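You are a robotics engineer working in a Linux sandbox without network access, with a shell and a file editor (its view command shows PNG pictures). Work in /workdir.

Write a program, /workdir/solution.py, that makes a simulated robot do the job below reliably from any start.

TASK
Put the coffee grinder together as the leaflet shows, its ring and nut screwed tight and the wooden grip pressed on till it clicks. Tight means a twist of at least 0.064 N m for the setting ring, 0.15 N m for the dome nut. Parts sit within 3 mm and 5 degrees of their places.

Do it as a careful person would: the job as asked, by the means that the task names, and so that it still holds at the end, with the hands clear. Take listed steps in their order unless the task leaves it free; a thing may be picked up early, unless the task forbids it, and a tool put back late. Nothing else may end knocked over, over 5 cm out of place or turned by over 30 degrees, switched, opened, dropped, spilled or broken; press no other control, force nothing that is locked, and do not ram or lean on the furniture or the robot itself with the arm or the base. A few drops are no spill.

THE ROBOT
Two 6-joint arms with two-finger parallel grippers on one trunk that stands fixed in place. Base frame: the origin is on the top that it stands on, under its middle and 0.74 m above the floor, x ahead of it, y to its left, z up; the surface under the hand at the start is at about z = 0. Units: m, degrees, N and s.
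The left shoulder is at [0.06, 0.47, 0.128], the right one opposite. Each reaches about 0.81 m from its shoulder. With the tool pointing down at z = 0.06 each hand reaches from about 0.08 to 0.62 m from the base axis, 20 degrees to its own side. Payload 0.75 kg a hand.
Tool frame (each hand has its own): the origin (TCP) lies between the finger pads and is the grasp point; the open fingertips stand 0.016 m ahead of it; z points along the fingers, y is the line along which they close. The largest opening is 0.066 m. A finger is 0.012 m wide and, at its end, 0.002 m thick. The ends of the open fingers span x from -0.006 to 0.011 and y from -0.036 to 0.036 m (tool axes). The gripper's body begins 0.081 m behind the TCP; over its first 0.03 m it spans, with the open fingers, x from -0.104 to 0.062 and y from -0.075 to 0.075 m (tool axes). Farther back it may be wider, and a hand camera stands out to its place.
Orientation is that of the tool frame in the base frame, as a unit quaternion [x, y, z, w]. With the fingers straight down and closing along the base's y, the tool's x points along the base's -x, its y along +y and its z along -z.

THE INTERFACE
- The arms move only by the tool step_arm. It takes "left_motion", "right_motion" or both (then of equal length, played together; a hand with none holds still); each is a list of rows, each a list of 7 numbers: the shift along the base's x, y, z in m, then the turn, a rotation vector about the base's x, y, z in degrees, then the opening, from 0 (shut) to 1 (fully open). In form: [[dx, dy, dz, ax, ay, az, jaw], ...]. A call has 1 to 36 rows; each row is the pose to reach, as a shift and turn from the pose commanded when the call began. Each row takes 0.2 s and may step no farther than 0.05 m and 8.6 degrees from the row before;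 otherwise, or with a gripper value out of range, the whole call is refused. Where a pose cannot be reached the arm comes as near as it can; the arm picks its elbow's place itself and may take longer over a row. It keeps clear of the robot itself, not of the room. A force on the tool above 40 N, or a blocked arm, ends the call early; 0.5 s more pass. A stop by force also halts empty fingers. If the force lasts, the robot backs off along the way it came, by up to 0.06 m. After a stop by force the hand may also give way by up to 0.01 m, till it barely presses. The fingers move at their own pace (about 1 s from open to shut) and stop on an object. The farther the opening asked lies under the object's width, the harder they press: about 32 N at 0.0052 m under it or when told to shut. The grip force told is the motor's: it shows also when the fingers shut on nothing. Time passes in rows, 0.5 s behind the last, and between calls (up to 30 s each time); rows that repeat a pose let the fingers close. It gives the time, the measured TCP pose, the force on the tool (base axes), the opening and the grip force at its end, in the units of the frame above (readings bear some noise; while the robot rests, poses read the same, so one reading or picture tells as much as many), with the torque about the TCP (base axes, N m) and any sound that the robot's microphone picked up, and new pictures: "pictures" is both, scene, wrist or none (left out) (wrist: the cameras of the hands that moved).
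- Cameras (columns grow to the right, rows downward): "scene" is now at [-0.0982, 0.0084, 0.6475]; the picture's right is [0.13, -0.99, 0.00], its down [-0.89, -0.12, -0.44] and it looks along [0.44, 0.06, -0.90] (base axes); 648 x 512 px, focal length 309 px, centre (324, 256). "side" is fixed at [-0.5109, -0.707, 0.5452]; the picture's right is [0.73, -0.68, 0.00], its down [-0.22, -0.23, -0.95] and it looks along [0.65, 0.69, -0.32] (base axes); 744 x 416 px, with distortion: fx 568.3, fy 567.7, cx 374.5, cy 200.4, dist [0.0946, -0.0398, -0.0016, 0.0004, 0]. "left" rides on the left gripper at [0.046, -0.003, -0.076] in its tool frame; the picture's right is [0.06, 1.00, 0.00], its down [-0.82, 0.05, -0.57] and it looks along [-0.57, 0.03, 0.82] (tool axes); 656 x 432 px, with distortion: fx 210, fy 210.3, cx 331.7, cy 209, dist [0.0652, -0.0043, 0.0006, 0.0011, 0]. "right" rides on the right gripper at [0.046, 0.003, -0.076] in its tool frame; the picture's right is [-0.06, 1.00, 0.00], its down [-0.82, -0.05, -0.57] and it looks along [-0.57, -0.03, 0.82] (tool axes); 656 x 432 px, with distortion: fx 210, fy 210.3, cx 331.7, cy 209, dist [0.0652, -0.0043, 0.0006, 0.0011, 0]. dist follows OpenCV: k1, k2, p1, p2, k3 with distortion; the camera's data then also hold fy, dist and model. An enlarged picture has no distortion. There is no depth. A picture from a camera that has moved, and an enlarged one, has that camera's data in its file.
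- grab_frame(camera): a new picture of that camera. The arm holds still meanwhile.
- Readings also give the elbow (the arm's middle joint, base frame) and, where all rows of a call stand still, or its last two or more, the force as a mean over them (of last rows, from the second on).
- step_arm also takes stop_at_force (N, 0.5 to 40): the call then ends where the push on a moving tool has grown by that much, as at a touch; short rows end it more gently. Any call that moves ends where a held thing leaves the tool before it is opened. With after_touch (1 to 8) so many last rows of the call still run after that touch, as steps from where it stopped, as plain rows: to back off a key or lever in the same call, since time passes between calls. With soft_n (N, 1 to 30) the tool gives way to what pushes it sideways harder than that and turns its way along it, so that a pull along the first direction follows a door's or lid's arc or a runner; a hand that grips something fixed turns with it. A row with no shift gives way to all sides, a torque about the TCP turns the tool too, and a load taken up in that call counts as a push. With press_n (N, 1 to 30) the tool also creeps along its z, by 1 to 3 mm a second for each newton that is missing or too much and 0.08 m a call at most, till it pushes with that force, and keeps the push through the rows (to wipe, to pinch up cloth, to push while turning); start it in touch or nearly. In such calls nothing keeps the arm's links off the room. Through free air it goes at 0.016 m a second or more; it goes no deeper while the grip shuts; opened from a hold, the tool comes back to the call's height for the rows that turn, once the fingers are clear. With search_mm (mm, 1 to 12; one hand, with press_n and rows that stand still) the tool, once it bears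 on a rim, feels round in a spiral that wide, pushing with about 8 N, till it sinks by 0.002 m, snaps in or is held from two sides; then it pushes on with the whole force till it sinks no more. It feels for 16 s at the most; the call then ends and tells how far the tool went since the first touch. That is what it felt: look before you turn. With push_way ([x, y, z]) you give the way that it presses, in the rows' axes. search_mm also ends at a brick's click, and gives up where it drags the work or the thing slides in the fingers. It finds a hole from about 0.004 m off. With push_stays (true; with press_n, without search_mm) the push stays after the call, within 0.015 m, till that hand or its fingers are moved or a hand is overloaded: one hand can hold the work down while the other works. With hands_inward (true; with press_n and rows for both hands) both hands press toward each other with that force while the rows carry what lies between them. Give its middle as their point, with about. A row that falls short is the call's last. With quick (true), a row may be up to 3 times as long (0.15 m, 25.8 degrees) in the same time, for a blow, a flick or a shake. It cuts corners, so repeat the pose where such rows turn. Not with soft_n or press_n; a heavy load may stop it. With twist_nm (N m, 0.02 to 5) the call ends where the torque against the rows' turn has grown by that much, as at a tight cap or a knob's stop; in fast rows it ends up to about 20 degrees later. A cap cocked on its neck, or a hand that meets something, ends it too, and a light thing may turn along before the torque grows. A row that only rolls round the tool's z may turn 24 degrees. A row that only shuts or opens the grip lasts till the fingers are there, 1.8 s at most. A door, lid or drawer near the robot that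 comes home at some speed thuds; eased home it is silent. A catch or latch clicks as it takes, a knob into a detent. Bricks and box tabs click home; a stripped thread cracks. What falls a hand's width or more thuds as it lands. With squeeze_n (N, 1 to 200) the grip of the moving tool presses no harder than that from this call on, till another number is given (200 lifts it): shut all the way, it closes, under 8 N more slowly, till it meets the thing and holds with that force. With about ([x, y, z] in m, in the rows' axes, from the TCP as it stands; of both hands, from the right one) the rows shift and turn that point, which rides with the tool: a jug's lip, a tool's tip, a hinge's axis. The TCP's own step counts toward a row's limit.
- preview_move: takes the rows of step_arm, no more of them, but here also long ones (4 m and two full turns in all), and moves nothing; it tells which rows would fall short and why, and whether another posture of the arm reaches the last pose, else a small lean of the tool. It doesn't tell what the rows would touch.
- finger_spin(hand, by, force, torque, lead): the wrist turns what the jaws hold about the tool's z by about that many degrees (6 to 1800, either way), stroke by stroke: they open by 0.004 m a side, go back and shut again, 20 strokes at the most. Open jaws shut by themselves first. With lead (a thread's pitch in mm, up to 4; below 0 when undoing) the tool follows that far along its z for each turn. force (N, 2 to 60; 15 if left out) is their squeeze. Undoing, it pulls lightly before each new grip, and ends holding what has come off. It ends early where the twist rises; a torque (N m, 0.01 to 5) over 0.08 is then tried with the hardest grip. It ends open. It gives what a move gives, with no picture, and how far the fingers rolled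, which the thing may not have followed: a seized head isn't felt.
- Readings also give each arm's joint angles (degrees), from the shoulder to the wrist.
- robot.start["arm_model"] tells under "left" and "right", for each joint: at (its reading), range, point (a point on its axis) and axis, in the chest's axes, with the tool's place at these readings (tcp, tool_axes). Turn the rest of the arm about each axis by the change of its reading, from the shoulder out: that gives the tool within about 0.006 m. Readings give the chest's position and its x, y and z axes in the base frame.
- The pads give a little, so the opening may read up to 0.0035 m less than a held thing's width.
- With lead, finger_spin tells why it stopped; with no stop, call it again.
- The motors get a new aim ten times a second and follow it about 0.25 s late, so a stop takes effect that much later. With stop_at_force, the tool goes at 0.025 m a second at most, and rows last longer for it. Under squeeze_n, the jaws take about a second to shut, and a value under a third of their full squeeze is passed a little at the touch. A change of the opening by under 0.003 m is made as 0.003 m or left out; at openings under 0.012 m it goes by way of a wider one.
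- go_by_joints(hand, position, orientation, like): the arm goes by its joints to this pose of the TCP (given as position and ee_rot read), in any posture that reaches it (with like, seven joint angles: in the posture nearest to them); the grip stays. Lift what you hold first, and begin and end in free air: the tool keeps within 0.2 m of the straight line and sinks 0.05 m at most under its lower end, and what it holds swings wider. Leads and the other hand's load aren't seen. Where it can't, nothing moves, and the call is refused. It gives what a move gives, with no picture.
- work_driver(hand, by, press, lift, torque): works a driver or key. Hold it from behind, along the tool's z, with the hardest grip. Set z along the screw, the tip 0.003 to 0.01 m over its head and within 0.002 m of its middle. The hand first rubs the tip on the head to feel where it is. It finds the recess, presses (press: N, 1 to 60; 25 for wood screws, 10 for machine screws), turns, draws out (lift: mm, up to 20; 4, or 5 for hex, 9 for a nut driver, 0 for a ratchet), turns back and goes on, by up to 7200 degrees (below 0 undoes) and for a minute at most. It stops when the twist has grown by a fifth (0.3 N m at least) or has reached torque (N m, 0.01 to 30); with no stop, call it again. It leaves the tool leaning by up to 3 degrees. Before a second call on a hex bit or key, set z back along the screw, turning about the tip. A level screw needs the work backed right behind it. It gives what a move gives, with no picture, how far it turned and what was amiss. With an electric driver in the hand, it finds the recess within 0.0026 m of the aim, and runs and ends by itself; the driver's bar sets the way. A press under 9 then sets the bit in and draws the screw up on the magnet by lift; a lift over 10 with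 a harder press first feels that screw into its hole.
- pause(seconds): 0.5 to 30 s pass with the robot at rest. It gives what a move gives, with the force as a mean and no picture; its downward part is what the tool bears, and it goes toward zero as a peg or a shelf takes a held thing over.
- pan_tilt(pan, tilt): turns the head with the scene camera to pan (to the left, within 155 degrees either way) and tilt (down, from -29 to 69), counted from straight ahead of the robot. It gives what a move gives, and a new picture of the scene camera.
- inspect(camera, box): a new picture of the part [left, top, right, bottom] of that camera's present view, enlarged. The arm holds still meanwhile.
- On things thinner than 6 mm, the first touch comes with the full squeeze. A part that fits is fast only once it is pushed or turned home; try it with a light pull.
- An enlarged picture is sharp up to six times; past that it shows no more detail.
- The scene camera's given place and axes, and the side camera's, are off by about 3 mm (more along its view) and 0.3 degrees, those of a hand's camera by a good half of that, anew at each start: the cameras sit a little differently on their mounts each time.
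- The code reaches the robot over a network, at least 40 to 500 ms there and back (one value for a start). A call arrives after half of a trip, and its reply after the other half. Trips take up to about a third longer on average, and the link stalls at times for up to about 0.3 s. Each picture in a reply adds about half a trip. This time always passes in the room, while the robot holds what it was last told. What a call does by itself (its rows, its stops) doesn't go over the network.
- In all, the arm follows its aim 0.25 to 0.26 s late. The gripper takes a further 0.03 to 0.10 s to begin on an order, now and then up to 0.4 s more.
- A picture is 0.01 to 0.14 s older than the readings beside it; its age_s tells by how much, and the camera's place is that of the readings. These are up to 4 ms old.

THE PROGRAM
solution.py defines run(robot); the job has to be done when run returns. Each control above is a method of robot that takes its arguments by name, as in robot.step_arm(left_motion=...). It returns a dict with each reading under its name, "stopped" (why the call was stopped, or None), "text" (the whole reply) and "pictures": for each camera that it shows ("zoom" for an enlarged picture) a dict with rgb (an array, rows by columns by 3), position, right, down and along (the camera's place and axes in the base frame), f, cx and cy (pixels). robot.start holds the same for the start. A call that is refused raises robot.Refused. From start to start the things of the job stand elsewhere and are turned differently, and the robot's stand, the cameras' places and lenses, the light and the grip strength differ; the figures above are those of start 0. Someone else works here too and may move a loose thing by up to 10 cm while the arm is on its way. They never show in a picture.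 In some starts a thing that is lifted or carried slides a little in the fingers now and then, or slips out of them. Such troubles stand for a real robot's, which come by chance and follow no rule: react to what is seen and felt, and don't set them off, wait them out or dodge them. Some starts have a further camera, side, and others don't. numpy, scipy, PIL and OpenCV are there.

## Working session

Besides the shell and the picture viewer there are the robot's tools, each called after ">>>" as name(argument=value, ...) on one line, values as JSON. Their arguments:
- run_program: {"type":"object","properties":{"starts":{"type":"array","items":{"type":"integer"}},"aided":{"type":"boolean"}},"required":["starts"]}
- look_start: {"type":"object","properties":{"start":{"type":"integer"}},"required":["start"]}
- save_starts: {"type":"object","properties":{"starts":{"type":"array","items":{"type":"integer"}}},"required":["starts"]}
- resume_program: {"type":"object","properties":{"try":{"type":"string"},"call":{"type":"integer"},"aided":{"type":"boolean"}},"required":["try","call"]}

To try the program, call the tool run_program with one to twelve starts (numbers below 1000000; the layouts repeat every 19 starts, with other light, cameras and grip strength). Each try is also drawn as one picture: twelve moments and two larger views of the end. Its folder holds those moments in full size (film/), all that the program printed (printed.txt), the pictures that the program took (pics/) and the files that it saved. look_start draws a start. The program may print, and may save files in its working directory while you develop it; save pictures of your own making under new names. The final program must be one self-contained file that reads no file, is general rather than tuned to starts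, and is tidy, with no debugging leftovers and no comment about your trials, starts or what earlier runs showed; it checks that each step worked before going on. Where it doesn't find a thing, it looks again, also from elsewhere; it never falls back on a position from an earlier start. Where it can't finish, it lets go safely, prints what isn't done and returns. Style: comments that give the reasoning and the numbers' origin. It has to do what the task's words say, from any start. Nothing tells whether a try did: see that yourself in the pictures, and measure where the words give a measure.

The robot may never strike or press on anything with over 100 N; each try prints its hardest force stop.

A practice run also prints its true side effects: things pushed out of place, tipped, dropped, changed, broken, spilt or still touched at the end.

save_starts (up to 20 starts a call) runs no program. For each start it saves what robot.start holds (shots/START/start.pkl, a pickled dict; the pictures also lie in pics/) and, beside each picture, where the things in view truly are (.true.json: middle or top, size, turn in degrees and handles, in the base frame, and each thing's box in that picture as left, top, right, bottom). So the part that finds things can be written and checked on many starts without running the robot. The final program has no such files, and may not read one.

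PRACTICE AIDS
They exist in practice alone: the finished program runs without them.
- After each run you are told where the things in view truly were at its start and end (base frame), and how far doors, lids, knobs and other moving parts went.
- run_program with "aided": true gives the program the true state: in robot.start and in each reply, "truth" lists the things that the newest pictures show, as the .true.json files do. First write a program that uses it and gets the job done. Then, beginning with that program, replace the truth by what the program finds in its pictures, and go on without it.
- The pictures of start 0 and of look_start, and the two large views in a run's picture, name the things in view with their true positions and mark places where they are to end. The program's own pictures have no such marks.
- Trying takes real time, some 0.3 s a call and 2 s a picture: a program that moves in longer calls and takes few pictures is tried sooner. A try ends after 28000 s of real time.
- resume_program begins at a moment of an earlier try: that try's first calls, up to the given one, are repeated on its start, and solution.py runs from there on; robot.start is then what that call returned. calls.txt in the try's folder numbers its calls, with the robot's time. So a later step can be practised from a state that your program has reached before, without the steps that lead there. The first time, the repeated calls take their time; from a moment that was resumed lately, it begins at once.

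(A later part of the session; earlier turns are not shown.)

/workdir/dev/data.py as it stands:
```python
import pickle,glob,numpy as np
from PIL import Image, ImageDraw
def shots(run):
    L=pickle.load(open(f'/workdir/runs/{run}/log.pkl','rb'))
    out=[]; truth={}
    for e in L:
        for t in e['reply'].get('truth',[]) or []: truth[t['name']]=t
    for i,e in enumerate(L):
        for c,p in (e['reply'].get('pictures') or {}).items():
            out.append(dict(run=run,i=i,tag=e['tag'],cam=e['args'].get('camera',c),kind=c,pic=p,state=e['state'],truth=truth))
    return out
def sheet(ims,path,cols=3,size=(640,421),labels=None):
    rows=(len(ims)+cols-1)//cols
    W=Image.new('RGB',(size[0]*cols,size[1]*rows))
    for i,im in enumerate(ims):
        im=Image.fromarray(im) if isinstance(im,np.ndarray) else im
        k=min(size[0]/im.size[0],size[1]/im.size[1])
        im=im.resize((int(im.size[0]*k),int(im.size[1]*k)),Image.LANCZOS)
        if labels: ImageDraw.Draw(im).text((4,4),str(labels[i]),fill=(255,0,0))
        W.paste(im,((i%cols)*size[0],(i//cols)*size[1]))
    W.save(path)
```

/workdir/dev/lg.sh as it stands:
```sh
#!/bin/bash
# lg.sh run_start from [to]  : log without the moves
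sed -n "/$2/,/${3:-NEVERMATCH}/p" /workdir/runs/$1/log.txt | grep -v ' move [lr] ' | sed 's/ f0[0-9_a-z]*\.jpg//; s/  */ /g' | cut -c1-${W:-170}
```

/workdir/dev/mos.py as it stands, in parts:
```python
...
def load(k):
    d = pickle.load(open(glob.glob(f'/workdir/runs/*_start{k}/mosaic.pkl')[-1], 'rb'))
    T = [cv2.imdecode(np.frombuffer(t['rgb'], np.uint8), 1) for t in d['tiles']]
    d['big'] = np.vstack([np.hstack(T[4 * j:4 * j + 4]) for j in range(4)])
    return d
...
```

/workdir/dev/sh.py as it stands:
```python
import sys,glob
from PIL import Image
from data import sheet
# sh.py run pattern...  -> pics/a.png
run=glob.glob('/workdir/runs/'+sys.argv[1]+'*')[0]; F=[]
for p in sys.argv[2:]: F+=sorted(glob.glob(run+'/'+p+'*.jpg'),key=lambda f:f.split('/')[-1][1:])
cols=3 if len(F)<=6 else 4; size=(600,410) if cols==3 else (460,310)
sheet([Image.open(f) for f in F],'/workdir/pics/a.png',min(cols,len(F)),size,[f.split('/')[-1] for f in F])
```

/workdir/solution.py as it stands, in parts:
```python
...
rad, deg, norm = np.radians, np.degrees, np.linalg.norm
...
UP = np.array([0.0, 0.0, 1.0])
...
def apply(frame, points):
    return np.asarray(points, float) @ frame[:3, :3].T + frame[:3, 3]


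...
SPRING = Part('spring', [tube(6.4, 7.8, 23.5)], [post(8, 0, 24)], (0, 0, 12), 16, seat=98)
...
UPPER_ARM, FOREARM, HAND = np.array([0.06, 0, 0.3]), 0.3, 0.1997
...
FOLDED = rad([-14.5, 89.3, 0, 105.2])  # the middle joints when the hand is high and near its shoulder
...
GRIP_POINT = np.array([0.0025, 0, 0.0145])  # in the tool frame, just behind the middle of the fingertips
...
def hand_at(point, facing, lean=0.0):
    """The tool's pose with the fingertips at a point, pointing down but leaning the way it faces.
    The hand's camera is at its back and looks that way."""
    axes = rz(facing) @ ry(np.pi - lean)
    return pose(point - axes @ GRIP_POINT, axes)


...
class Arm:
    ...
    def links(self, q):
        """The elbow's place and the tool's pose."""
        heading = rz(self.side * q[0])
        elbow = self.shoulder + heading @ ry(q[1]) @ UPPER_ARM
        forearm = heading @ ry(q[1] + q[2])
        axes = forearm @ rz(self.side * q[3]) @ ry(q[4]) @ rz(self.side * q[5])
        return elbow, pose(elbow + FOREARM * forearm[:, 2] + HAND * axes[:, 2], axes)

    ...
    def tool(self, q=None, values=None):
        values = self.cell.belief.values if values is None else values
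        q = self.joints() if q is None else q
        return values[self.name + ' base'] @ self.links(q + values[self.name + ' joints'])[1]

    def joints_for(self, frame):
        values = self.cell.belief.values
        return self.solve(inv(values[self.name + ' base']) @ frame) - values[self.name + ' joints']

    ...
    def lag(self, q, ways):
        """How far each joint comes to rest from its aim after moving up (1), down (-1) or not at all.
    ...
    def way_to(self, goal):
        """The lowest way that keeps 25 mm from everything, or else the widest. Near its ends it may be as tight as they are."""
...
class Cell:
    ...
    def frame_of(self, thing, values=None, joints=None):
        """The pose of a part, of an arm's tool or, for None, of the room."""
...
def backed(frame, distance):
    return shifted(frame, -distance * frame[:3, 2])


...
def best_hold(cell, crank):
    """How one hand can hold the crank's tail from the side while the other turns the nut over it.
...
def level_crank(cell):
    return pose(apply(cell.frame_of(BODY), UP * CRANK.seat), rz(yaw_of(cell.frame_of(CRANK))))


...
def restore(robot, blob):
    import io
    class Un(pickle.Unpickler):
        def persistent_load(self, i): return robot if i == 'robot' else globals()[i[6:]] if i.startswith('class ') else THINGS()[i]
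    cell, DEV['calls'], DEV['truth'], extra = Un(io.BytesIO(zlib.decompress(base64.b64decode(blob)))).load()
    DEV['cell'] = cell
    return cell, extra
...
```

```bash
cd /workdir/runs; grep -l "left the tool" */log.txt; for f in $(grep -l "left the tool" */log.txt); do echo "== $f"; grep -B3 -A1 "left the tool" $f | sed 's/  */ /g' | cut -c1-170; done; sed -n '/hopper on/,$p' 028_start57/log.txt | grep "believed" | cut -c1-170 | head -5
```

```text
011_start6/log.txt
016_start35/log.txt
019_start35/log.txt
023_start35/log.txt
028_start57/log.txt
028_start58/log.txt
== 011_start6/log.txt
[40|84] move l n=3 at [290.5 332. 46.1] miss [-1.8 0.9 -2. ] [ 0.2 0.3 -0. ] F [-1.9, 0.6, -1.7] w 54.0
[41|84] fit left grounds drawer 0.60 chi 8 sd 1.0 d [ 1.2 -0.8 -1.9] [0.1 0.7 0.6] f0041_2_l_drawer.jpg
[43|84] grounds drawer: believed [281.9 329.7 29.7] yaw 106.5 lean 1.2 | true(43) [282.2 329.1 28. ] yaw 106.0 tilt 0 top 0.069
[44|87] >> step_arm stopped in row 5 (left hand): the held thing left the tool; the commanded pose is now the measured one stopped in row 5 (left hand): the held thing le
[44|87] move l n=33 at [292.3 313.7 123.9] miss [178. 273. 67.5] [ 4.5 -2.6 -168.9] F [-1.2, 0.0, 0.0] w 0.0
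== 016_start35/log.txt
[36|78] move l n=1 at [144.2 228.7 17.6] miss [ 0.3 -2.4 0. ] [-0.1 0.2 -0. ] F [0.5, -2.0, 0.0] w 61.9
[37|80] move l n=1 at [144.6 229.2 17.6] miss [ 0.6 -2. 0. ] [ 0.1 -0. 0. ] F [1.7, -1.9, 0.1] w 61.9
[38|81] move l n=1 at [144.8 229.9 16.8] miss [ 0.9 -1.2 -0.7] [-0.1 0. -0. ] F [0.7, -2.9, -0.5] w 61.9
[40|84] >> step_arm stopped in row 6 (left hand): the held thing left the tool; the commanded pose is now the measured one stopped in row 6 (left hand): the held thing le
[40|84] move l n=4 at [144.6 230.4 49.8] miss [-0.3 0.5 -1.9] [ 0.1 -0.2 0. ] F [0.7, -1.5, 0.0] w 0.0
== 019_start35/log.txt
[322|505] more20 q6 127.9 lag 1.03 T 0.17 18.4 ring 5.0 [0.139, 0.155] hop -55.0 body 126.0 shaft [0.054, 0.189]
[324|507] more20 q6 130.5 lag 0.86 T 0.2 17.8 ring 4.0 [0.14, 0.156] hop -55.0 body 126.0 shaft [0.054, 0.189]
[326|509] more20 q6 132.9 lag 1.04 T 0.24 19.9 ring 4.0 [0.14, 0.156] hop -56.0 body 125.0 shaft [0.054, 0.189]
[327|511] >> step_arm stopped in row 4 (left hand): the held thing left the tool; the commanded pose is now the measured one stopped in row 4 (left hand): the held thing 
[328|511] more20 q6 136.8 lag -0.0 T -0.01 16.3 ring 20.0 [0.141, 0.158] hop -55.0 body 124.0 shaft [0.055, 0.191]
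== 023_start35/log.txt
[530|800] move r n=2 at [201.3 -11. 188.2] miss [0.4 1.7 1.2] [ 0.1 -0.1 0. ] F [1.6, 0.4, 0.1] w 23.4
[530|800] undone q6 129.7 lag -0.12 T [0.05, -0.1, 0.0] F [1.6, 0.4, 0.1] w 0.0234 17.6 tool [202.8 -13.07 188.15]
[531|800] nut [0.199, -0.008, 0.192] [0.182, 0.202] 101.0 2 crank 41.0 3 [0.165, 0.196] shaft 2 [0.054, 0.189]
[532|803] >> step_arm stopped in row 14 (left hand): the held thing left the tool; the commanded pose is now the measured one stopped in row 14 (left hand): the held thin
[532|803] move r n=19 at [206.6 -15. 189.4] miss [ 7.5 -4.4 2.4] [ 0. -0.4 -49.6] F [-0.5, 0.4, 0.3] w 23.4
--
[568|867] >> step_arm None stops so far: 1
[568|867] move r n=1 at [200.2 -17.8 197.2] miss [ 0.1 -4.9 10.3] [-1. 0.4 -0.1] F [-2.0, -5.2, -3.1] w 36.0
[569|869] >> step_arm None stops so far: 1
[570|871] >> step_arm stopped in row 4 (right hand): the held thing left the tool; the commanded pose is now the measured one stops so far: 1 | stopped in row 4 (right ha
[570|871] move r n=21 at [198.9 -18.8 203.2] miss [-4.7 -9.6 19.7] [ -0.5 3.2 118.9] F [-1.4, -6.5, -4.1] w 0.0
== 028_start57/log.txt
[85|159] move l n=2 at [216.1 287. 30.7] miss [ 0.2 0.2 -0.3] [-0. -0. -0.1] F [1.2, -0.8, -0.7] w 66.0
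[86|161] move l n=1 at [216.2 287.2 29.2] miss [0.3 0.3 0.1] [ 0.1 0. -0.2] F [-0.4, -0.8, -0.6] w 66.0
[87|162] grounds drawer: believed [215.3 288.9 -0. ] yaw 30.4 lean 0.1 | true(87) [215. 287. 0.] yaw 31.0 tilt 0 top 0.04
[88|164] >> step_arm stopped in row 7 (left hand): the held thing left the tool; the commanded pose is now the measured one 
[88|164] move l n=4 at [217.3 286. 62.1] miss [ 1. -1.1 0.9] [ 0.1 -0.1 0.2] F [2.0, -2.0, 0.2] w 21.1
--
[352|584] copper hopper: believed [407.4 333.2 0.4] yaw 156.9 lean 0.1 | true(352) [408. 330. 0.] yaw -23.0 tilt 0 top 0.06
[353|586] move l n=4 at [405.5 333.6 71.4] miss [-1.6 0.4 -3.4] [ 0.1 0.6 -0.1] F [-0.1, -0.6, -3.1] w 23.5
[354|586] fit left copper hopper 0.62 chi 0 sd 2.0 d [ 0. 0.3 -0.3] [-0.2 0.3 -0. ] f0354_5_l_hopper.jpg
[355|593] >> step_arm stopped in row 17 (left hand): the held thing left the tool; the commanded pose is now the measured one heard: thud
[355|593] TROUBLE the copper hopper has slipped out of the fingers
== 028_start58/log.txt
[443|979] crank: believed [ 258.7 -224.9 0.1] yaw 10.4 lean 0.1 | true(443) [ 263.9 -227. 0. ] yaw 11.0 tilt 0 top 0.025
[444|981] move r n=4 at [ 296.3 -218.8 33. ] miss [-1.7 -1.2 -4.1] [-0.5 0.6 0.1] F [2.4, 2.2, -1.2] w 11.2
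[445|981] fit right crank 0.82 chi 0 sd 2.5 d [-0.1 -0. 0.1] [ 0. -0. 0.] f0445_6_r_crank.jpg
[447|991] >> step_arm stopped in row 12 (right hand): the held thing left the tool; the commanded pose is now the measured one heard: thud
[447|991] TROUBLE the crank has slipped out of the fingers
[352|584] copper hopper: believed [407.4 333.2   0.4] yaw 156.9 lean 0.1 | true(352) [408. 330.   0.] yaw -23.0 tilt 0 top 0.06
```

View /workdir/runs/028_start57/film.png

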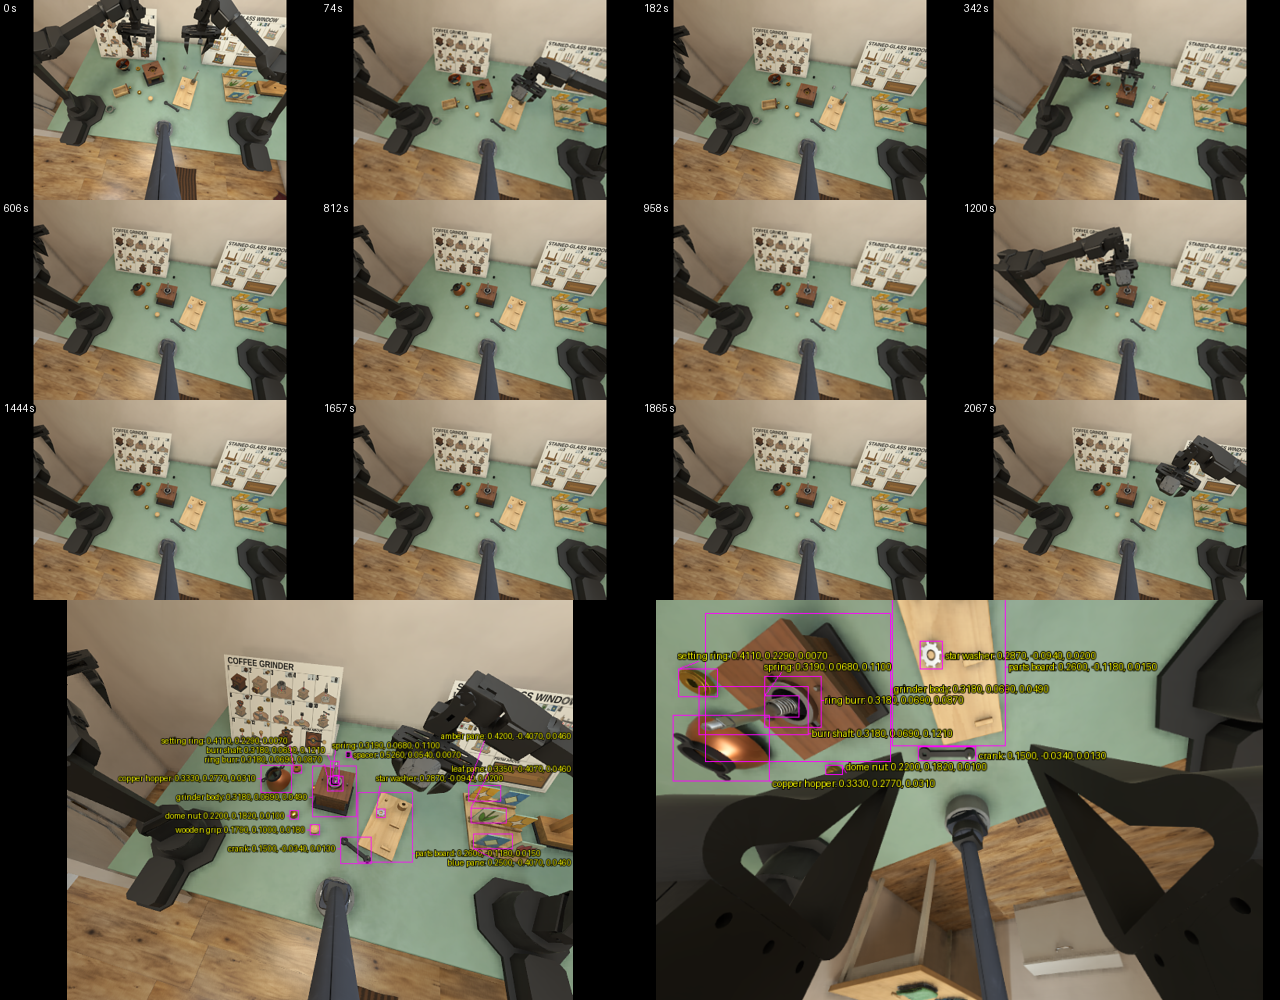

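```bash
cd /workdir/runs; for k in 60 61 62 6 64 66 67 35; do echo "== $k"; sed -n '/===== dome nut tight/,/===== wooden grip on/p' 028_start$k/log.txt | grep -c "wind left\|wind right"; sed -n '/===== dome nut tight/,/===== wooden grip on/p' 028_start$k/log.txt | grep -B6 "  tight" | sed 's/  */ /g' | grep -o "T [-0-9.]*\|tight.*" | tr '\n' ' '; grep "dome nut: believed" 028_start$k/log.txt | tail -1 | cut -c1-170;  done
```

```text
== 60
9
T -0.20 T 0.20 T 0.25 T 0.23 tight -126 [631|1152] dome nut: believed [215.1 107.9 177.2] yaw -169.3 lean 0.2 | true(631) [218. 111. 178.] yaw 175.0 tilt 0 top 0.197
== 61
9
T 0.20 T 0.19 T 0.18 T 0.20 T 0.37 T 0.43 tight -74 [667|1165] dome nut: believed [275.3  49.6 177.3] yaw 177.5 lean 0.0 | true(667) [277.  47. 178.] yaw -141.0 tilt 0 top 0.197
== 62
9
T 0.08 T 0.09 T 0.06 T 0.16 T 0.26 T 0.28 tight -100 [629|1273] dome nut: believed [253.5  31.  177.5] yaw -150.0 lean 0.3 | true(629) [258.  28. 178.] yaw -28.0 tilt 0 top 0.197
== 6
9
T 0.14 T 0.16 T 0.16 T 0.23 T 0.39 T 0.43 tight -93 [715|1229] dome nut: believed [231.2  31.3 177.1] yaw -160.6 lean 0.0 | true(715) [235.  34. 178.] yaw 51.0 tilt 0 top 0.197
== 64
8
T -0.04 T 0.07 T 0.16 T 0.25 T 0.29 tight 137 [600|1074] dome nut: believed [260.3 134.2 176.9] yaw -19.0 lean 0.1 | true(600) [263. 134. 178.] yaw -168.0 tilt 0 top 0.197
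== 66
9
T 0.21 T 0.22 T 0.21 T 0.23 T 0.26 T 0.27 tight -67 [617|1224] dome nut: believed [334.1  90.1 177.1] yaw -147.2 lean 0.2 | true(617) [336.  89. 178.] yaw -9.0 tilt 0 top 0.197
== 67
9
T 0.16 T 0.16 T 0.20 T 0.17 T 0.36 T 0.38 tight -68 [651|1202] dome nut: believed [214.8  89.4 177.2] yaw 68.1 lean 0.1 | true(651) [219.  87. 178.] yaw -22.0 tilt 0 top 0.197
== 35
8
T -0.13 T 0.31 T 0.49 tight 120 [587|1039] dome nut: believed [210.4 -68.4 177.3] yaw 125.8 lean 0.0 | true(587) [212. -67. 178.] yaw 69.0 tilt 0 top 0.197
```

```bash
cd /workdir/runs; for k in 60 61 6 64 57; do echo "== $k"; grep -n -m1 -B7 -A1 "TROUBLE" 028_start$k/log.txt | sed 's/ f0[0-9_a-z]*\.jpg//; s/  */ /g' | cut -c1-230; cat 028_start$k/printed.txt | head -4; done
```

```text
== 60
171-[129|211] grasp lean -30 facing -4
172-[130|215] move l n=14 at [ 19.2 296.6 60.6] miss [ 0.8 -3.1 1.1] [-0.7 0.1 0.2] F [-0.1, -1.3, -0.2] w 61.4
173-[131|215] fit left ring burr 0.82 chi 1 sd 1.7 d [-0.6 0.5 0.4] [-0. -0. 0.1]
174-[132|217] move l n=2 at [ 19.2 299.2 37.6] miss [ 0.2 -0. 0.2] [-0.2 0. -0.1] F [-0.5, 1.3, 0.7] w 61.4
175-[133|217] fit left ring burr 0.80 chi 0 sd 0.3 d [0.2 0. 0.1] [-0. -0. 0.]
176-[134|219] >> step_arm None left hand out of reach, approached as far as the arm can: row 2 (row 2: the arm would meet the robot's body; short by 0.011 m and 0.0 degrees)
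177-[134|219] move l n=2 at [ 18.9 298.5 32.7] miss [-0.1 -0.9 11.3] [-0.2 -0. -0.1] F [0.6, 0.6, 2.9] w 61.4
178:[134|219] TROUBLE the left hand met something over the ring burr
179-[134|219] -- back_off
Trouble: the left hand met something over the ring burr.
calls 707 real 2644
== 61
272-[217|379] ===== spring on
273-[217|379] -- put_on spring
274-[217|379] -- close_on left hand spring
275-[217|379] grasp lean 0 facing -45
276-[219|389] move r n=32 at [ 232. -669.7 303.6] miss [-1.6 -0.5 4. ] [-0.5 -0.3 -0.2] F [-0.7, 1.1, -0.5] w 19.2
277-[221|396] >> step_arm None left hand out of reach, approached as far as the arm can: row 2 (row 2: the arm is stretched; short by 0.011 m and 0.0 degrees)
278-[221|396] move l n=29 at [392. 59.8 197.9] miss [-21.3 22.3 144.5] [-0.3 0.1 0.3] F [0.4, 1.1, 1.5] w 32.5
279:[221|396] TROUBLE the left hand was stopped on its way
280-[221|396] -- back_off
Trouble: the left hand was stopped on its way.
calls 736 real 2469
== 6
251-[188|314] move l n=13 at [231.1 29.2 108.1] miss [-1.7 -0.5 3.4] [-0.1 0. -0.3] F [1.3, -2.3, 4.1] w 44.7
252-[188|314] -- lower left hand
253-[189|316] move l n=1 at [231. 29.6 107.5] miss [0.7 0. 4.4] [-0.7 -0.2 -0.2] F [1.7, -2.6, 3.7] w 44.7
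254-[190|317] move l n=2 at [231. 29.6 107.3] miss [0.7 0. 9.3] [-0.8 -0.3 -0.3] F [-0.3, 1.8, 6.5] w 44.7
255-[190|317] lowered to 13.7
256-[191|317] fit left ring burr 0.77 chi 0 sd 1.1 d [ 0.2 -0.2 -0.5] [ 0.9 0.6 -0.4]
257-[192|319] move l n=2 at [230.1 28.7 114.2] miss [-0.2 -1. 0.9] [ 0. 0. -0.1] F [-1.4, 1.5, -3.4] w 44.7
258:[192|319] TROUBLE the ring burr does not go down onto its seat
259-[192|319] -- back_off
Trouble: the ring burr does not go down onto its seat.
calls 783 real 2751
== 64
475-[409|668] move l n=1 at [ 384.1 -119.4 10.7] miss [-0.1 0.1 -1.5] [0.1 0.1 0. ] F [0.4, -1.6, -0.7] w 26.9
476-[410|669] move l n=1 at [ 383.7 -119.5 9.6] miss [-0.5 0. -2.6] [-0.1 -0. -0. ] F [6.9, -10.9, 2.9] w 26.9
477-[411|671] move l n=1 at [ 383.5 -119.4 9.3] miss [-0.7 0.1 -2.9] [-0.1 -0.2 -0.1] F [1.7, -2.9, -0.4] w 26.9
478-[412|672] move l n=1 at [ 385.6 -119.4 14.2] miss [1.3 0.1 2. ] [ 0.1 -0.2 0. ] F [2.8, -4.1, 0.7] w 26.9
479-[413|674] crank: believed [ 371.4 -157.7 7.6] yaw 68.9 lean 8.0 | true(413) [ 374.3 -154.8 7. ] yaw 68.0 tilt 4 top 0.035
480-[414|676] move l n=4 at [ 384.4 -116.9 38.3] miss [-0.6 2.7 -8.1] [0.7 0.2 0.1] F [-2.9, 3.5, -2.2] w 11.2
481-[415|676] fit left crank 0.83 chi 3 sd 2.1 d [0.5 1.8 1.2] [-2.2 1.6 0.9]
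482:[415|676] TROUBLE the left hand does not reach there
483-[415|676] -- back_off
Trouble: the left hand does not reach there.
calls 696 real 2391
== 57
192-[154|278] grasp lean -15 facing -33
193-[155|284] move l n=18 at [ 80.6 330.5 60.3] miss [ 0.3 -2.7 1.8] [-0.5 -0. -0.2] F [-0.1, -1.5, -1.0] w 62.0
194-[156|284] fit left ring burr 0.81 chi 1 sd 1.7 d [-0.8 1.3 0.3] [ 0. -0.2 0.5]
195-[157|286] move l n=2 at [ 81. 331.7 36.9] miss [ 0. -0.4 0.3] [-0.2 0.3 0.2] F [0.4, 1.0, 0.8] w 62.0
196-[158|286] fit left ring burr 0.79 chi 0 sd 0.3 d [ 0.1 -0.1 -0. ] [-0. -0. 0.]
197-[159|287] >> step_arm None left hand out of reach, approached as far as the arm can: row 2 (row 2: the arm would meet the robot's body; short by 0.01 m and 0.0 degrees)
198-[159|287] move l n=2 at [ 81.7 330.7 30.8] miss [ 0.7 -1.5 10.3] [-0.3 0.2 -0.1] F [0.4, -0.4, 2.6] w 62.0
199:[159|287] TROUBLE the left hand met something over the ring burr
200-[159|287] -- back_off
Trouble: the grounds drawer has slipped out of the fingers.
Trouble: the left hand met something over the ring burr.
Trouble: the copper hopper has slipped out of the fingers.
Trouble: the copper hopper cannot be found.
```

```bash
cd /workdir/dev; W=140 ./lg.sh 028_start6 '===== ring burr in' '===== shaft in' | grep "burr\|lowered" | head -40; python3 - <<'E'
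import pickle
s=pickle.load(open('/workdir/shots/0/start.pkl','rb'))
print([ (j['range']) for j in s['arm_model']['left']['joints']] if 'joints' in s['arm_model']['left'] else s['arm_model']['left'])
E
for k in 60 66; do sed -n '/===== dome nut tight/,/===== wooden grip on/p' ../runs/028_start$k/log.txt | grep " turn " | sed 's/  */ /g' | cut -c1-110| tail -19; done
```

```text
[112|188] ===== ring burr in
[112|188] -- put_on ring burr
[112|188] -- close_on left hand ring burr
[115|195] fit left ring burr 0.78 chi 1 sd 1.7 d [ 0.5 0.5 -0.1] [ 0. -0.2 0.4]
[117|197] fit left ring burr 0.77 chi 1 sd 0.3 d [-0.1 0.2 -0.1] [0. 0. 0.]
[119|201] ring burr: believed [426. 248.9 0.2] yaw 110.2 lean 0.0 | true(119) [430. 252. 0.] yaw -69.0 tilt 0 top 0.024
[121|203] fit left ring burr 0.81 chi 0 sd 1.4 d [ 0.1 0. -0.2] [ 0.5 0.2 -0.4]
[124|211] fit left ring burr 0.80 chi 1 sd 1.1 d [ 0. -0.9 1.2] [ 0.6 0.1 -0.1]
[130|219] lowered to 14.4
[133|226] lowered to 12.2
[136|233] lowered to 12.0
[137|233] fit left ring burr 0.73 chi 1 sd 1.1 d [-0.2 0.3 -1.1] [ 0.1 -0.6 0.1]
[139|234] fit left ring burr 0.72 chi 0 sd 1.1 d [-0.2 0. -0. ] [-0.1 -0.6 0.1]
[144|241] lowered to 14.3
[147|248] lowered to 13.1
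[149|253] lowered to 13.1
[150|253] fit left ring burr 0.74 chi 1 sd 1.1 d [-0.2 0.4 -0.6] [-0.8 -0.9 0.6]
[152|255] fit left ring burr 0.74 chi 0 sd 1.1 d [-0.1 0.2 -0. ] [-0.7 -0.7 1. ]
[160|266] lowered to 14.5
[162|271] lowered to 14.3
[164|276] lowered to 14.1
[165|276] fit left ring burr 0.77 chi 0 sd 1.1 d [ 0.1 -0.3 -0.4] [0.9 0.1 0. ]
[167|278] fit left ring burr 0.76 chi 0 sd 1.1 d [0. 0.1 0.1] [-0.3 0.1 0. ]
[172|285] lowered to 14.3
[175|291] lowered to 14.0
[177|297] lowered to 14.0
[178|297] fit left ring burr 0.76 chi 0 sd 1.1 d [ 0.2 -0.3 -0.4] [ 1.1 0.5 -0.2]
[180|298] fit left ring burr 0.77 chi 0 sd 1.1 d [ 0.1 -0. -0. ] [ 0. 0.3 -0.2]
[184|304] lowered to 14.4
[187|310] lowered to 14.1
[190|317] lowered to 13.7
[191|317] fit left ring burr 0.77 chi 0 sd 1.1 d [ 0.2 -0.2 -0.5] [ 0.9 0.6 -0.4]
[192|319] TROUBLE the ring burr does not go down onto its seat
[200|331] fit scene burr shaft 0.72 chi 0 sd 0.9 d [-0. 0. -0.] [0.1 0.2 0.2]
[211|343] fit left ring burr 0.77 chi 0 sd 1.1 d [ 0.1 -0.1 -0. ] [ 0.3 0.3 -0.2]
[215|349] lowered to 0.6
[218|353] fit left ring burr 0.75 chi 1 sd 0.7 d [ 0.1 0.1 -0.3] [ 0. 0.2 -0.4]
[218|353] -- put_on ring burr
[218|353] -- close_on left hand ring burr
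[220|356] fit left ring burr 0.79 chi 2 sd 1.5 d [0.2 0. 0.1] [ 0.1 3.2 -8.7]
{'at': [49.46, 3.95, 0.0, 70.76, -0.04, 105.86, 49.36], 'range': [[-175.0, 175.0], [-104.0, 70.0], [0.0, 0.0], [2.0, 178.0], [-175.0, 175.0], [-105.0, 126.0], [-175.0, 175.0]], 'point': [[0.06, 0.47, -0.048], [0.06, 0.47, 0.0], [0.06, 0.47, 0.0], [0.112, 0.4092, 0.2952], [0.2374, 0.2625, 0.348], [0.3001, 0.1892, 0.3743], [0.2995, 0.1901, 0.2696]], 'axis': [[0.0, 0.0, -1.0], [0.7599, 0.65, 0.0], [0.0, 0.0, 0.0], [0.7599, 0.65, 0.0], [-0.627, 0.733, -0.2638], [0.7598, 0.6501, 0.0006], [0.006, -0.0079, 1.0]], 'slides': [False, False, False, False, False, False, False], 'tcp': [0.299, 0.1908, 0.1746], 'tool_axes': [[-1.0, 0.0007, 0.0052], [0.0008, 1.0, 0.0079], [-0.0052, 0.0079, -1.0]]}
[563|998] turn 280 -> 139.7 lag 0.45 T 0.06 F [0.9, -3.0, 4.6] at [214.9 108.8 185.8] w 23.3 32.8
[572|1022] turn 280 -> 139.8 lag 0.33 T 0.05 F [1.0, -3.7, 3.7] at [215.5 108. 185.7] w 23.3 32.8
[581|1048] turn 280 -> 139.6 lag 0.29 T 0.03 F [-0.9, 2.7, -0.7] at [215. 109.2 185.5] w 24.4 32.9
[590|1072] turn 280 -> 139.5 lag 0.49 T 0.04 F [0.7, -2.2, 2.9] at [215.5 108.8 185.1] w 24.8 32.8
[599|1100] turn 280 -> 127.2 lag -0.00 T -0.13 F [-2.1, 2.3, -0.2] at [215.5 109. 183.9] w 24.8 33.0
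[600|1101] turn 3 -> 128.3 lag 1.84 T 0.12 F [-1.5, 1.2, 1.0] at [215.4 109. 183.9] w 24.8 32.7
[601|1102] turn 3 -> 131.3 lag 1.81 T 0.16 F [-1.2, 2.2, -0.3] at [215.5 109. 183.9] w 24.8 33.2
[602|1103] turn 3 -> 134.6 lag 1.52 T 0.15 F [0.1, -0.3, 0.6] at [215.5 109.1 183.8] w 24.8 32.8
[603|1104] turn 3 -> 137.6 lag 1.58 T 0.18 F [-2.3, 1.5, -0.1] at [215.5 109.1 183.8] w 24.8 33.0
[604|1105] turn 3 -> 140.6 lag 1.58 T 0.21 F [-0.3, -2.2, 0.4] at [215.4 109.1 183.7] w 24.8 32.9
[605|1106] turn 3 -> 143.6 lag 1.55 T 0.19 F [-0.4, -1.2, 0.2] at [215.4 109.1 183.7] w 24.8 33.2
[606|1107] turn 3 -> 146.5 lag 1.68 T 0.20 F [-1.4, 0.0, -0.1] at [215.3 109.2 183.5] w 24.8 33.2
[607|1108] turn 3 -> 149.3 lag 1.86 T 0.16 F [-1.7, 1.8, 0.2] at [215.3 109.2 183.5] w 24.8 32.9
[608|1109] turn 3 -> 152.5 lag 1.68 T 0.20 F [-1.2, 1.6, 0.8] at [215.4 109.3 183.6] w 24.8 33.3
[609|1110] turn 3 -> 155.3 lag 1.82 T 0.21 F [-0.1, -0.9, 0.5] at [215.5 109.3 183.5] w 24.8 33.1
[618|1126] turn 280 -> -133.0 lag -0.00 T -0.20 F [0.3, 0.0, -0.1] at [215.5 107.5 183.5] w 22.9 33.2
[619|1127] turn 3 -> -132.0 lag 1.99 T 0.20 F [-2.5, 1.8, -0.3] at [215.4 107.5 183.5] w 22.9 33.2
[620|1128] turn 3 -> -129.4 lag 2.40 T 0.25 F [-0.6, 1.8, 0.0] at [215.6 107.4 183.5] w 22.9 32.5
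[621|1130] turn 3 -> -126.1 lag 2.13 T 0.23 F [-1.4, 2.0, 0.1] at [215.4 107.6 183.5] w 22.9 33.0
[590|1182] turn 3 -> -120.8 lag 1.29 T 0.12 F [0.5, -0.9, 0.0] at [333.4 91. 184.3] w 23.2 33.0
[591|1183] turn 3 -> -117.7 lag 1.24 T 0.10 F [0.6, -0.5, 1.4] at [333.4 91. 184.2] w 23.2 33.1
[592|1184] turn 3 -> -115.0 lag 1.48 T 0.19 F [-1.6, 2.5, -1.1] at [333.4 91. 184.2] w 23.0 33.0
[593|1186] turn 3 -> -111.9 lag 1.45 T 0.13 F [0.8, -0.3, 0.1] at [333.5 91. 184.2] w 23.0 32.5
[594|1187] turn 3 -> -108.8 lag 1.32 T 0.13 F [0.7, 0.1, 0.2] at [333.5 91. 184.2] w 23.0 33.1
[595|1188] turn 3 -> -105.6 lag 1.09 T 0.13 F [-0.4, -0.8, 0.2] at [333.6 91.1 184.3] w 23.0 33.2
[596|1189] turn 3 -> -102.9 lag 1.43 T 0.15 F [1.4, -1.7, 1.8] at [333.6 91. 184.2] w 23.0 33.3
[597|1190] turn 3 -> -99.8 lag 1.31 T 0.17 F [-1.0, 1.2, 0.6] at [333.6 91.1 184.2] w 23.0 33.3
[598|1191] turn 3 -> -96.6 lag 1.14 T 0.16 F [-2.4, 1.9, -0.1] at [333.5 91.2 184.2] w 23.0 32.4
[599|1193] turn 3 -> -93.8 lag 1.36 T 0.16 F [0.5, -1.8, 1.6] at [333.5 91.2 184.2] w 23.0 33.0
[600|1194] turn 3 -> -91.1 lag 1.57 T 0.20 F [-1.2, 0.9, -0.9] at [333.5 91.3 184.2] w 23.0 32.5
[601|1195] turn 3 -> -88.0 lag 1.53 T 0.20 F [0.6, -0.7, 0.6] at [333.5 91.3 184.3] w 23.0 33.3
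[602|1196] turn 3 -> -84.9 lag 1.44 T 0.24 F [-0.7, 1.5, -0.2] at [333.6 91.6 184.3] w 23.0 32.8
[603|1197] turn 3 -> -82.0 lag 1.55 T 0.21 F [0.6, 0.2, -0.7] at [333.6 91.6 184.3] w 23.0 32.7
[604|1198] turn 3 -> -78.9 lag 1.40 T 0.22 F [2.6, -2.2, 2.1] at [333.6 91.6 184.1] w 23.0 32.6
[605|1200] turn 3 -> -75.9 lag 1.40 T 0.21 F [-3.0, 5.0, -2.4] at [333.7 91.8 184.4] w 23.0 33.5
[606|1201] turn 3 -> -72.9 lag 1.46 T 0.23 F [-1.9, 3.1, -0.3] at [334. 91.9 184.5] w 23.0 33.8
[607|1202] turn 3 -> -69.7 lag 1.20 T 0.26 F [-3.8, 5.6, -0.5] at [334. 92. 184.6] w 23.0 32.9
[608|1203] turn 3 -> -67.0 lag 1.54 T 0.27 F [-1.9, 2.6, -0.5] at [334.1 92.1 184.5] w 23.0 33.1
```

```bash
cd /workdir/runs; for k in 60 61 62 6 64 66 67 35 58; do echo -n "$k: "; sed -n '/===== setting ring tight/,/===== washer on/p' 028_start$k/log.txt | grep " turn " | sed 's/  */ /g' | awk '{printf "%s:%s ", ($3>10?"["$5"]":""), $9}'; echo; done; for k in 60 61 62 6 64 66 67 35 58; do echo -n "$k: "; sed -n '/===== dome nut tight/,/===== wooden grip on/p' 028_start$k/log.txt | grep " turn " | sed 's/  */ /g' | awk '{printf "%s:%s ", ($3>10?"["$5"]":""), $9}'; echo; done; cd ../dev; python3 sh.py 028_start6 f0117 f0124 f0137 f0220
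```

```text
60: [139.6]:0.02 [139.8]:0.05 [139.5]:-0.01 [99.1]:-0.15 :0.12 :0.17 :0.27 
61: [139.8]:0.03 [140.1]:0.05 [139.8]:0.06 [99.8]:-0.19 :0.14 :0.08 :0.15 :0.22 
62: [139.7]:-0.00 [139.8]:0.03 [139.5]:0.04 [100.3]:-0.06 :0.20 :0.15 
6: [139.8]:0.02 [139.6]:0.03 [139.9]:0.02 [103.4]:-0.13 :0.14 :0.11 :0.18 :0.18 
64: [139.7]:0.03 [140.2]:0.03 [139.9]:0.01 [101.1]:-0.11 :0.11 :0.08 :0.12 :0.09 :0.05 :0.01 :0.16 :0.20 
66: [139.6]:0.07 [139.6]:-0.00 [139.6]:0.02 [102.1]:-0.03 :0.29 :0.24 
67: [139.9]:-0.00 [139.7]:0.01 [139.9]:0.01 [98.5]:-0.13 :0.11 :0.12 :0.28 :0.32 
35: [139.8]:0.04 [139.8]:-0.01 [140.0]:0.02 [102.8]:-0.02 :0.32 :0.27 
58: [139.6]:0.05 [139.6]:0.06 [139.5]:0.02 [115.3]:-0.03 :0.22 :0.28 
60: [139.4]:0.01 [139.7]:0.08 [139.6]:0.02 [139.7]:0.06 [139.8]:0.05 [139.6]:0.03 [139.5]:0.04 [127.2]:-0.13 :0.12 :0.16 :0.15 :0.18 :0.21 :0.19 :0.20 :0.16 :0.20 :0.21 [-133.0]:-0.20 :0.20 :0.25 :0.23 
61: [139.4]:0.09 [139.5]:0.01 [140.0]:0.04 [139.7]:0.05 [139.7]:0.01 [139.3]:0.07 [139.5]:0.05 [139.3]:0.08 [-128.3]:-0.13 :0.11 :0.15 :0.10 :0.16 :0.15 :0.18 :0.15 :0.19 :0.20 :0.17 :0.19 :0.19 :0.18 :0.20 :0.19 :0.18 :0.20 :0.37 :0.43 
62: [139.7]:0.03 [139.7]:0.04 [140.0]:0.03 [139.5]:-0.00 [139.3]:0.01 [139.4]:0.03 [139.5]:0.01 [139.6]:0.10 [-131.1]:-0.09 :0.09 :0.05 :0.10 :0.07 :0.13 :0.08 :0.09 :0.06 :0.16 :0.26 :0.28 
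6: [140.1]:0.04 [139.9]:0.07 [139.6]:0.05 [139.3]:0.05 [139.7]:0.04 [139.5]:0.05 [139.5]:0.05 [139.2]:0.09 [-129.6]:-0.09 :0.10 :0.09 :0.10 :0.11 :0.11 :0.16 :0.12 :0.14 :0.16 :0.16 :0.23 :0.39 :0.43 
64: [140.1]:0.00 [139.9]:0.03 [139.5]:0.03 [139.7]:0.02 [139.6]:0.02 [139.6]:0.08 [139.4]:0.07 [-63.4]:-0.04 :0.04 :0.03 :0.05 :0.05 [127.0]:-0.04 :0.07 :0.16 :0.25 :0.29 
66: [139.6]:0.04 [139.5]:-0.01 [139.5]:0.05 [139.6]:0.01 [139.5]:0.07 [139.7]:0.07 [139.5]:0.03 [139.4]:0.09 [-131.5]:-0.12 :0.15 :0.13 :0.10 :0.12 :0.10 :0.19 :0.13 :0.13 :0.13 :0.15 :0.17 :0.16 :0.16 :0.20 :0.20 :0.24 :0.21 :0.22 :0.21 :0.23 :0.26 :0.27 
67: [139.8]:0.05 [139.6]:0.02 [139.8]:0.03 [139.8]:0.04 [139.7]:0.03 [139.6]:0.05 [139.5]:0.06 [139.6]:0.03 [-113.7]:-0.11 :0.12 :0.08 :0.11 :0.12 :0.17 :0.13 :0.15 :0.17 :0.14 :0.17 :0.16 :0.16 :0.20 :0.17 :0.36 :0.38 
35: [139.6]:0.03 [139.6]:0.02 [139.7]:0.06 [139.6]:0.02 [139.6]:0.05 [139.9]:0.03 [139.6]:0.07 [116.2]:-0.13 :0.31 :0.49 
58: [139.6]:0.01 [139.5]:0.04 [139.7]:0.01 [139.8]:0.05 [139.7]:0.07 [139.6]:0.06 [139.8]:0.03 [127.0]:-0.12 :0.14 :0.15 :0.16 :0.15 :0.16 :0.16 :0.18 :0.20 :0.19 :0.19 [-138.0]:-0.21 :0.19 :0.22 :0.16 :0.24 :0.27 [-138.3]:-0.12 :0.26 :0.24 
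```

View /workdir/pics/a.png

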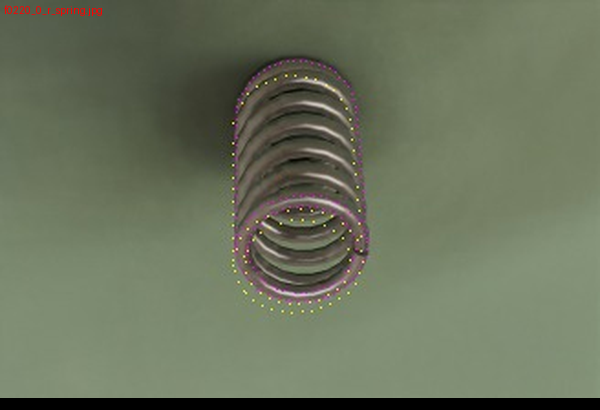

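```bash
cd /workdir/dev; cat sh.py; sed -i "s/glob.glob(f'\/workdir\/runs\/{sys.argv\[1\]}\*/glob.glob(f'\/workdir\/runs\/{sys.argv[1]}/" sh.py
```

```text
import sys,glob
from PIL import Image
from data import sheet
# sh.py run pattern...  -> pics/a.png
run=glob.glob('/workdir/runs/'+sys.argv[1]+'*')[0]; F=[]
for p in sys.argv[2:]: F+=sorted(glob.glob(run+'/'+p+'*.jpg'),key=lambda f:f.split('/')[-1][1:])
cols=3 if len(F)<=6 else 4; size=(600,410) if cols==3 else (460,310)
sheet([Image.open(f) for f in F],'/workdir/pics/a.png',min(cols,len(F)),size,[f.split('/')[-1] for f in F])
```

```bash
cd /workdir/dev; sed -i "s#^run=glob.glob('/workdir/runs/'+sys.argv\[1\]+'\*')\[0\]#run=sorted(glob.glob('/workdir/runs/'+sys.argv[1]+'*'))[0]#" sh.py; python3 sh.py 028_start6 f0117 f0124 f0125 f0137 f0191 f0220
```

```text
(no output)
```

View /workdir/pics/a.png

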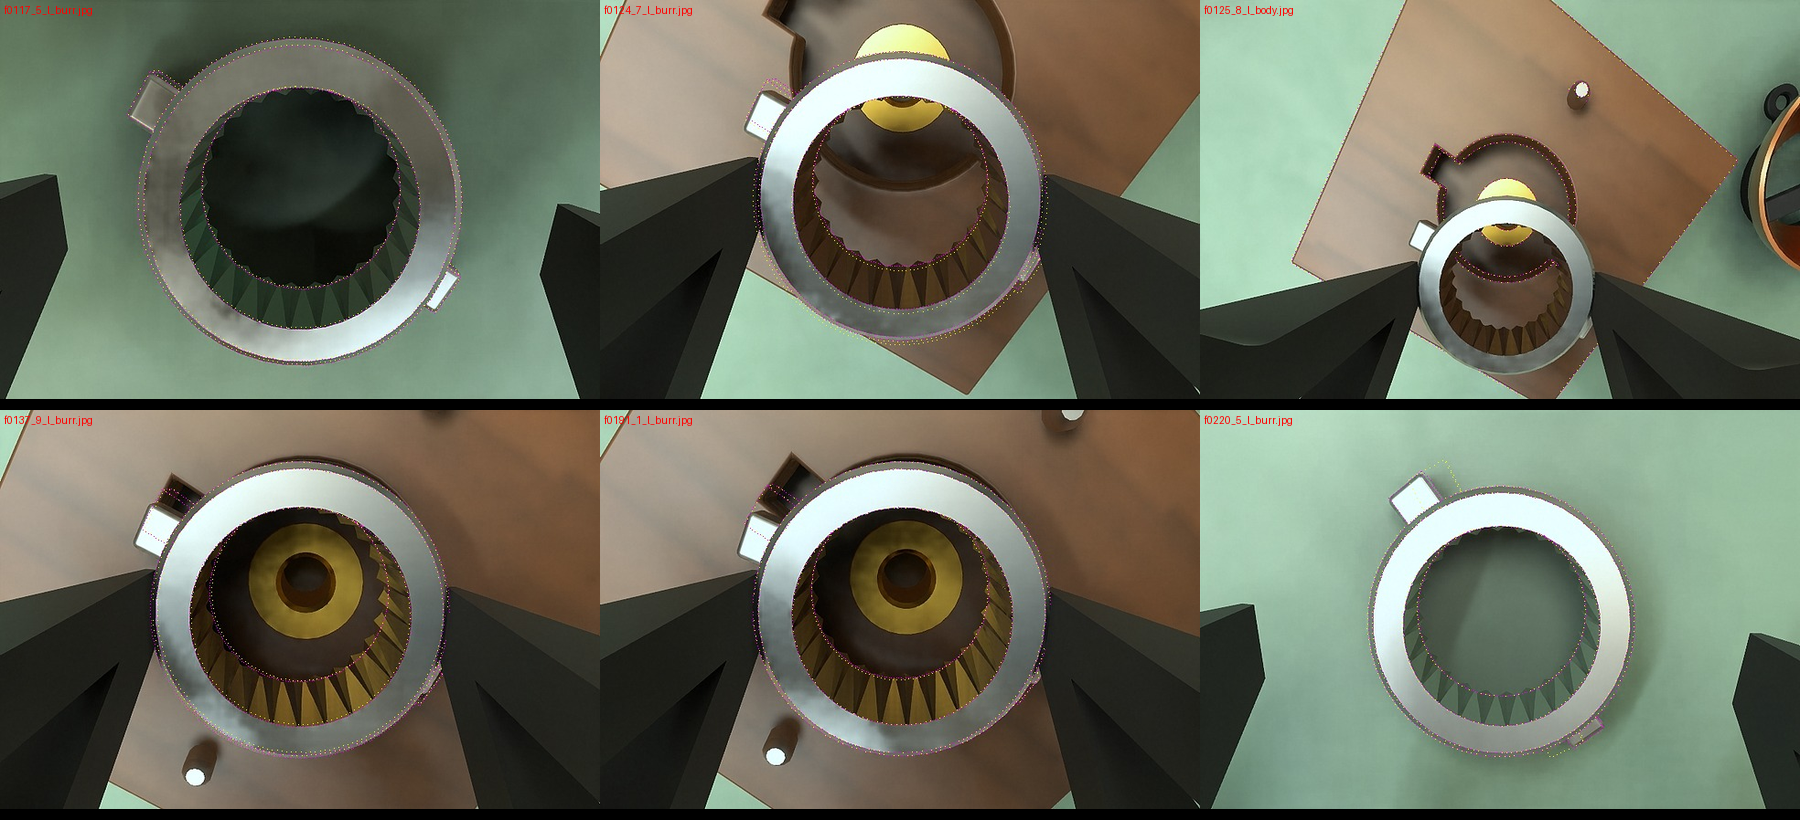

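```bash
cd /workdir/dev; grep -n "^22[01]\b" ../runs/028_start61/calls.txt | cut -c1-400; cat > /tmp/t.py <<'E'
import pickle,sys,types,base64,zlib,re,glob
sys.path.insert(0,'/workdir')
import solution as S, numpy as np
from solution import *
def load(run,n):
    return S.restore(object(),base64.b64encode(zlib.compress(open(f'/workdir/runs/{run}/ck_{n}.pkl','rb').read())))[0]
cell=load('028_start61','05'); a=cell.left
f=cell.frame_of(SPRING); print(f[:3,3])
goal=hand_at(f[:3,3]+UP*0.053,rad(-45))
cell.right.joints=lambda: np.r_[rad(-50), FOLDED, 0]
for q in a.way_to(a.joints_for(goal)): 
    q2=q-a.lag(q,0); fr=a.links(q2)[1]; print(deg(q).round(0), (apply(a.tool(q),GRIP_POINT)*1000).round(0), norm(apply(fr,(0,0,-HAND))-a.shoulder).round(4))
E
python3 /tmp/t.py
```

```text
220:220 394.8 s step_arm
221:221 395.7 s step_arm
[0.41 0.04 0.  ]
[-50. -13.  83.   0. 110.   0.] [234. 679. 325.] 0.493
[-44. -12.  81.   0. 111.   1.] [260. 664. 327.] 0.4985
[-37. -10.  79.  -0. 111.   1.] [286. 645. 328.] 0.5039
[-31.  -9.  77.  -0. 111.   1.] [309. 623. 330.] 0.5091
[-25.  -7.  75.  -0. 112.   2.] [330. 597. 331.] 0.5142
[-18.  -6.  74.  -0. 112.   2.] [349. 569. 331.] 0.5192
[-12.  -4.  72.  -0. 112.   2.] [365. 538. 332.] 0.5241
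[ -6.  -3.  70.  -0. 113.   3.] [377. 505. 332.] 0.5288
[  1.  -1.  68.  -1. 113.   3.] [386. 470. 332.] 0.5334
[  7.   0.  66.  -1. 114.   3.] [390. 433. 332.] 0.5379
[ 13.   2.  65.  -1. 114.   4.] [391. 395. 332.] 0.5422
[ 19.   3.  63.  -1. 114.   4.] [387. 357. 331.] 0.5464
[ 26.   5.  61.  -1. 115.   4.] [378. 319. 331.] 0.5505
[ 32.   6.  59.  -1. 115.   5.] [365. 281. 330.] 0.5544
[ 38.   8.  57.  -1. 115.   5.] [348. 244. 328.] 0.5582
[ 45.   9.  56.  -1. 116.   5.] [326. 209. 327.] 0.5619
[ 51.  11.  54.  -1. 116.   6.] [299. 176. 325.] 0.5654
[ 51.  17.  49.  -1. 115.   6.] [319. 152. 306.] 0.5738
[ 51.  23.  44.  -1. 113.   6.] [338. 128. 283.] 0.5812
[ 51.  29.  40.  -1. 112.   6.] [356. 107. 257.] 0.5877
[ 51.  35.  34.  -1. 112.   6.] [370.  90. 237.] 0.5942
[ 51.  40.  29.  -1. 112.   6.] [383.  74. 214.] 0.5992
[ 51.  46.  23.  -1. 112.   6.] [394.  60. 189.] 0.6029
[ 51.  49.  23.  -1. 108.   6.] [404.  48. 156.] 0.6029
[ 51.  53.  23.  -1. 105.   6.] [413.  37. 121.] 0.603
[51. 51. 33. -1. 97.  6.] [415.  35.  87.] 0.5955
[51. 49. 43. -1. 89.  6.] [413.  37.  53.] 0.5835
```

```bash
cd /workdir/dev; cat > /tmp/t.py <<'E'
import pickle,sys,types,base64,zlib,re,glob
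sys.path.insert(0,'/workdir')
import solution as S, numpy as np
from solution import *
def load(run,n):
    return S.restore(object(),base64.b64encode(zlib.compress(open(f'/workdir/runs/{run}/ck_{n}.pkl','rb').read())))[0]
cell=load('028_start58','13'); 
t,h,hold=best_hold(cell,level_crank(cell))
for d in (0,0.02,0.04): print(deg(h.joints_for(backed(level_crank(cell)@hold,d))))
E
python3 /tmp/t.py; sed -n '694,700p' ../runs/028_start58/log.txt | cut -c1-200
```

```text
[  70.09   -1.09  129.15 -147.83   19.75  -23.05]
[  70.84   -5.11  132.29 -144.72   19.33  -25.88]
[  71.71   -9.28  135.24 -140.65   18.76  -29.65]
[643|1474]   fit left dome nut 0.64 chi 1 sd 0.5 d [-0.1 -0.6  0.2] [-0.  0.  0.] f0643_8_l_nut.jpg
[644|1477]   move l n=2 at [299.4  51.3 211.5] miss [0.1 0.5 0.1] [ 0.3  0.  -0.1] F [-3.0, 5.8, -2.8] w 36.0
[645|1479] -- back_off
[648|1489]   move l n=32 at [232.  675.2 300.7] miss [-2.2 -1.9  2.2] [ 0.2 -0.1  0.1] F [-0.3, -0.8, 0.9] w 36.0
[651|1506]   move r n=49 at [ 220.8 -674.7  296.4] miss [-3.4 -0.1 -1.3] [-0.5 -0.3 -0.6] F [0.5, -1.6, 1.1] w 50.0
[651|1506] -- survey
[653|1508]   fit scene grinder body 0.86 chi 1 sd 0.9 d [-0.1 -0.1  0.3] [ 0.  0. -0.] f0653_9_s_body.jpg
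```

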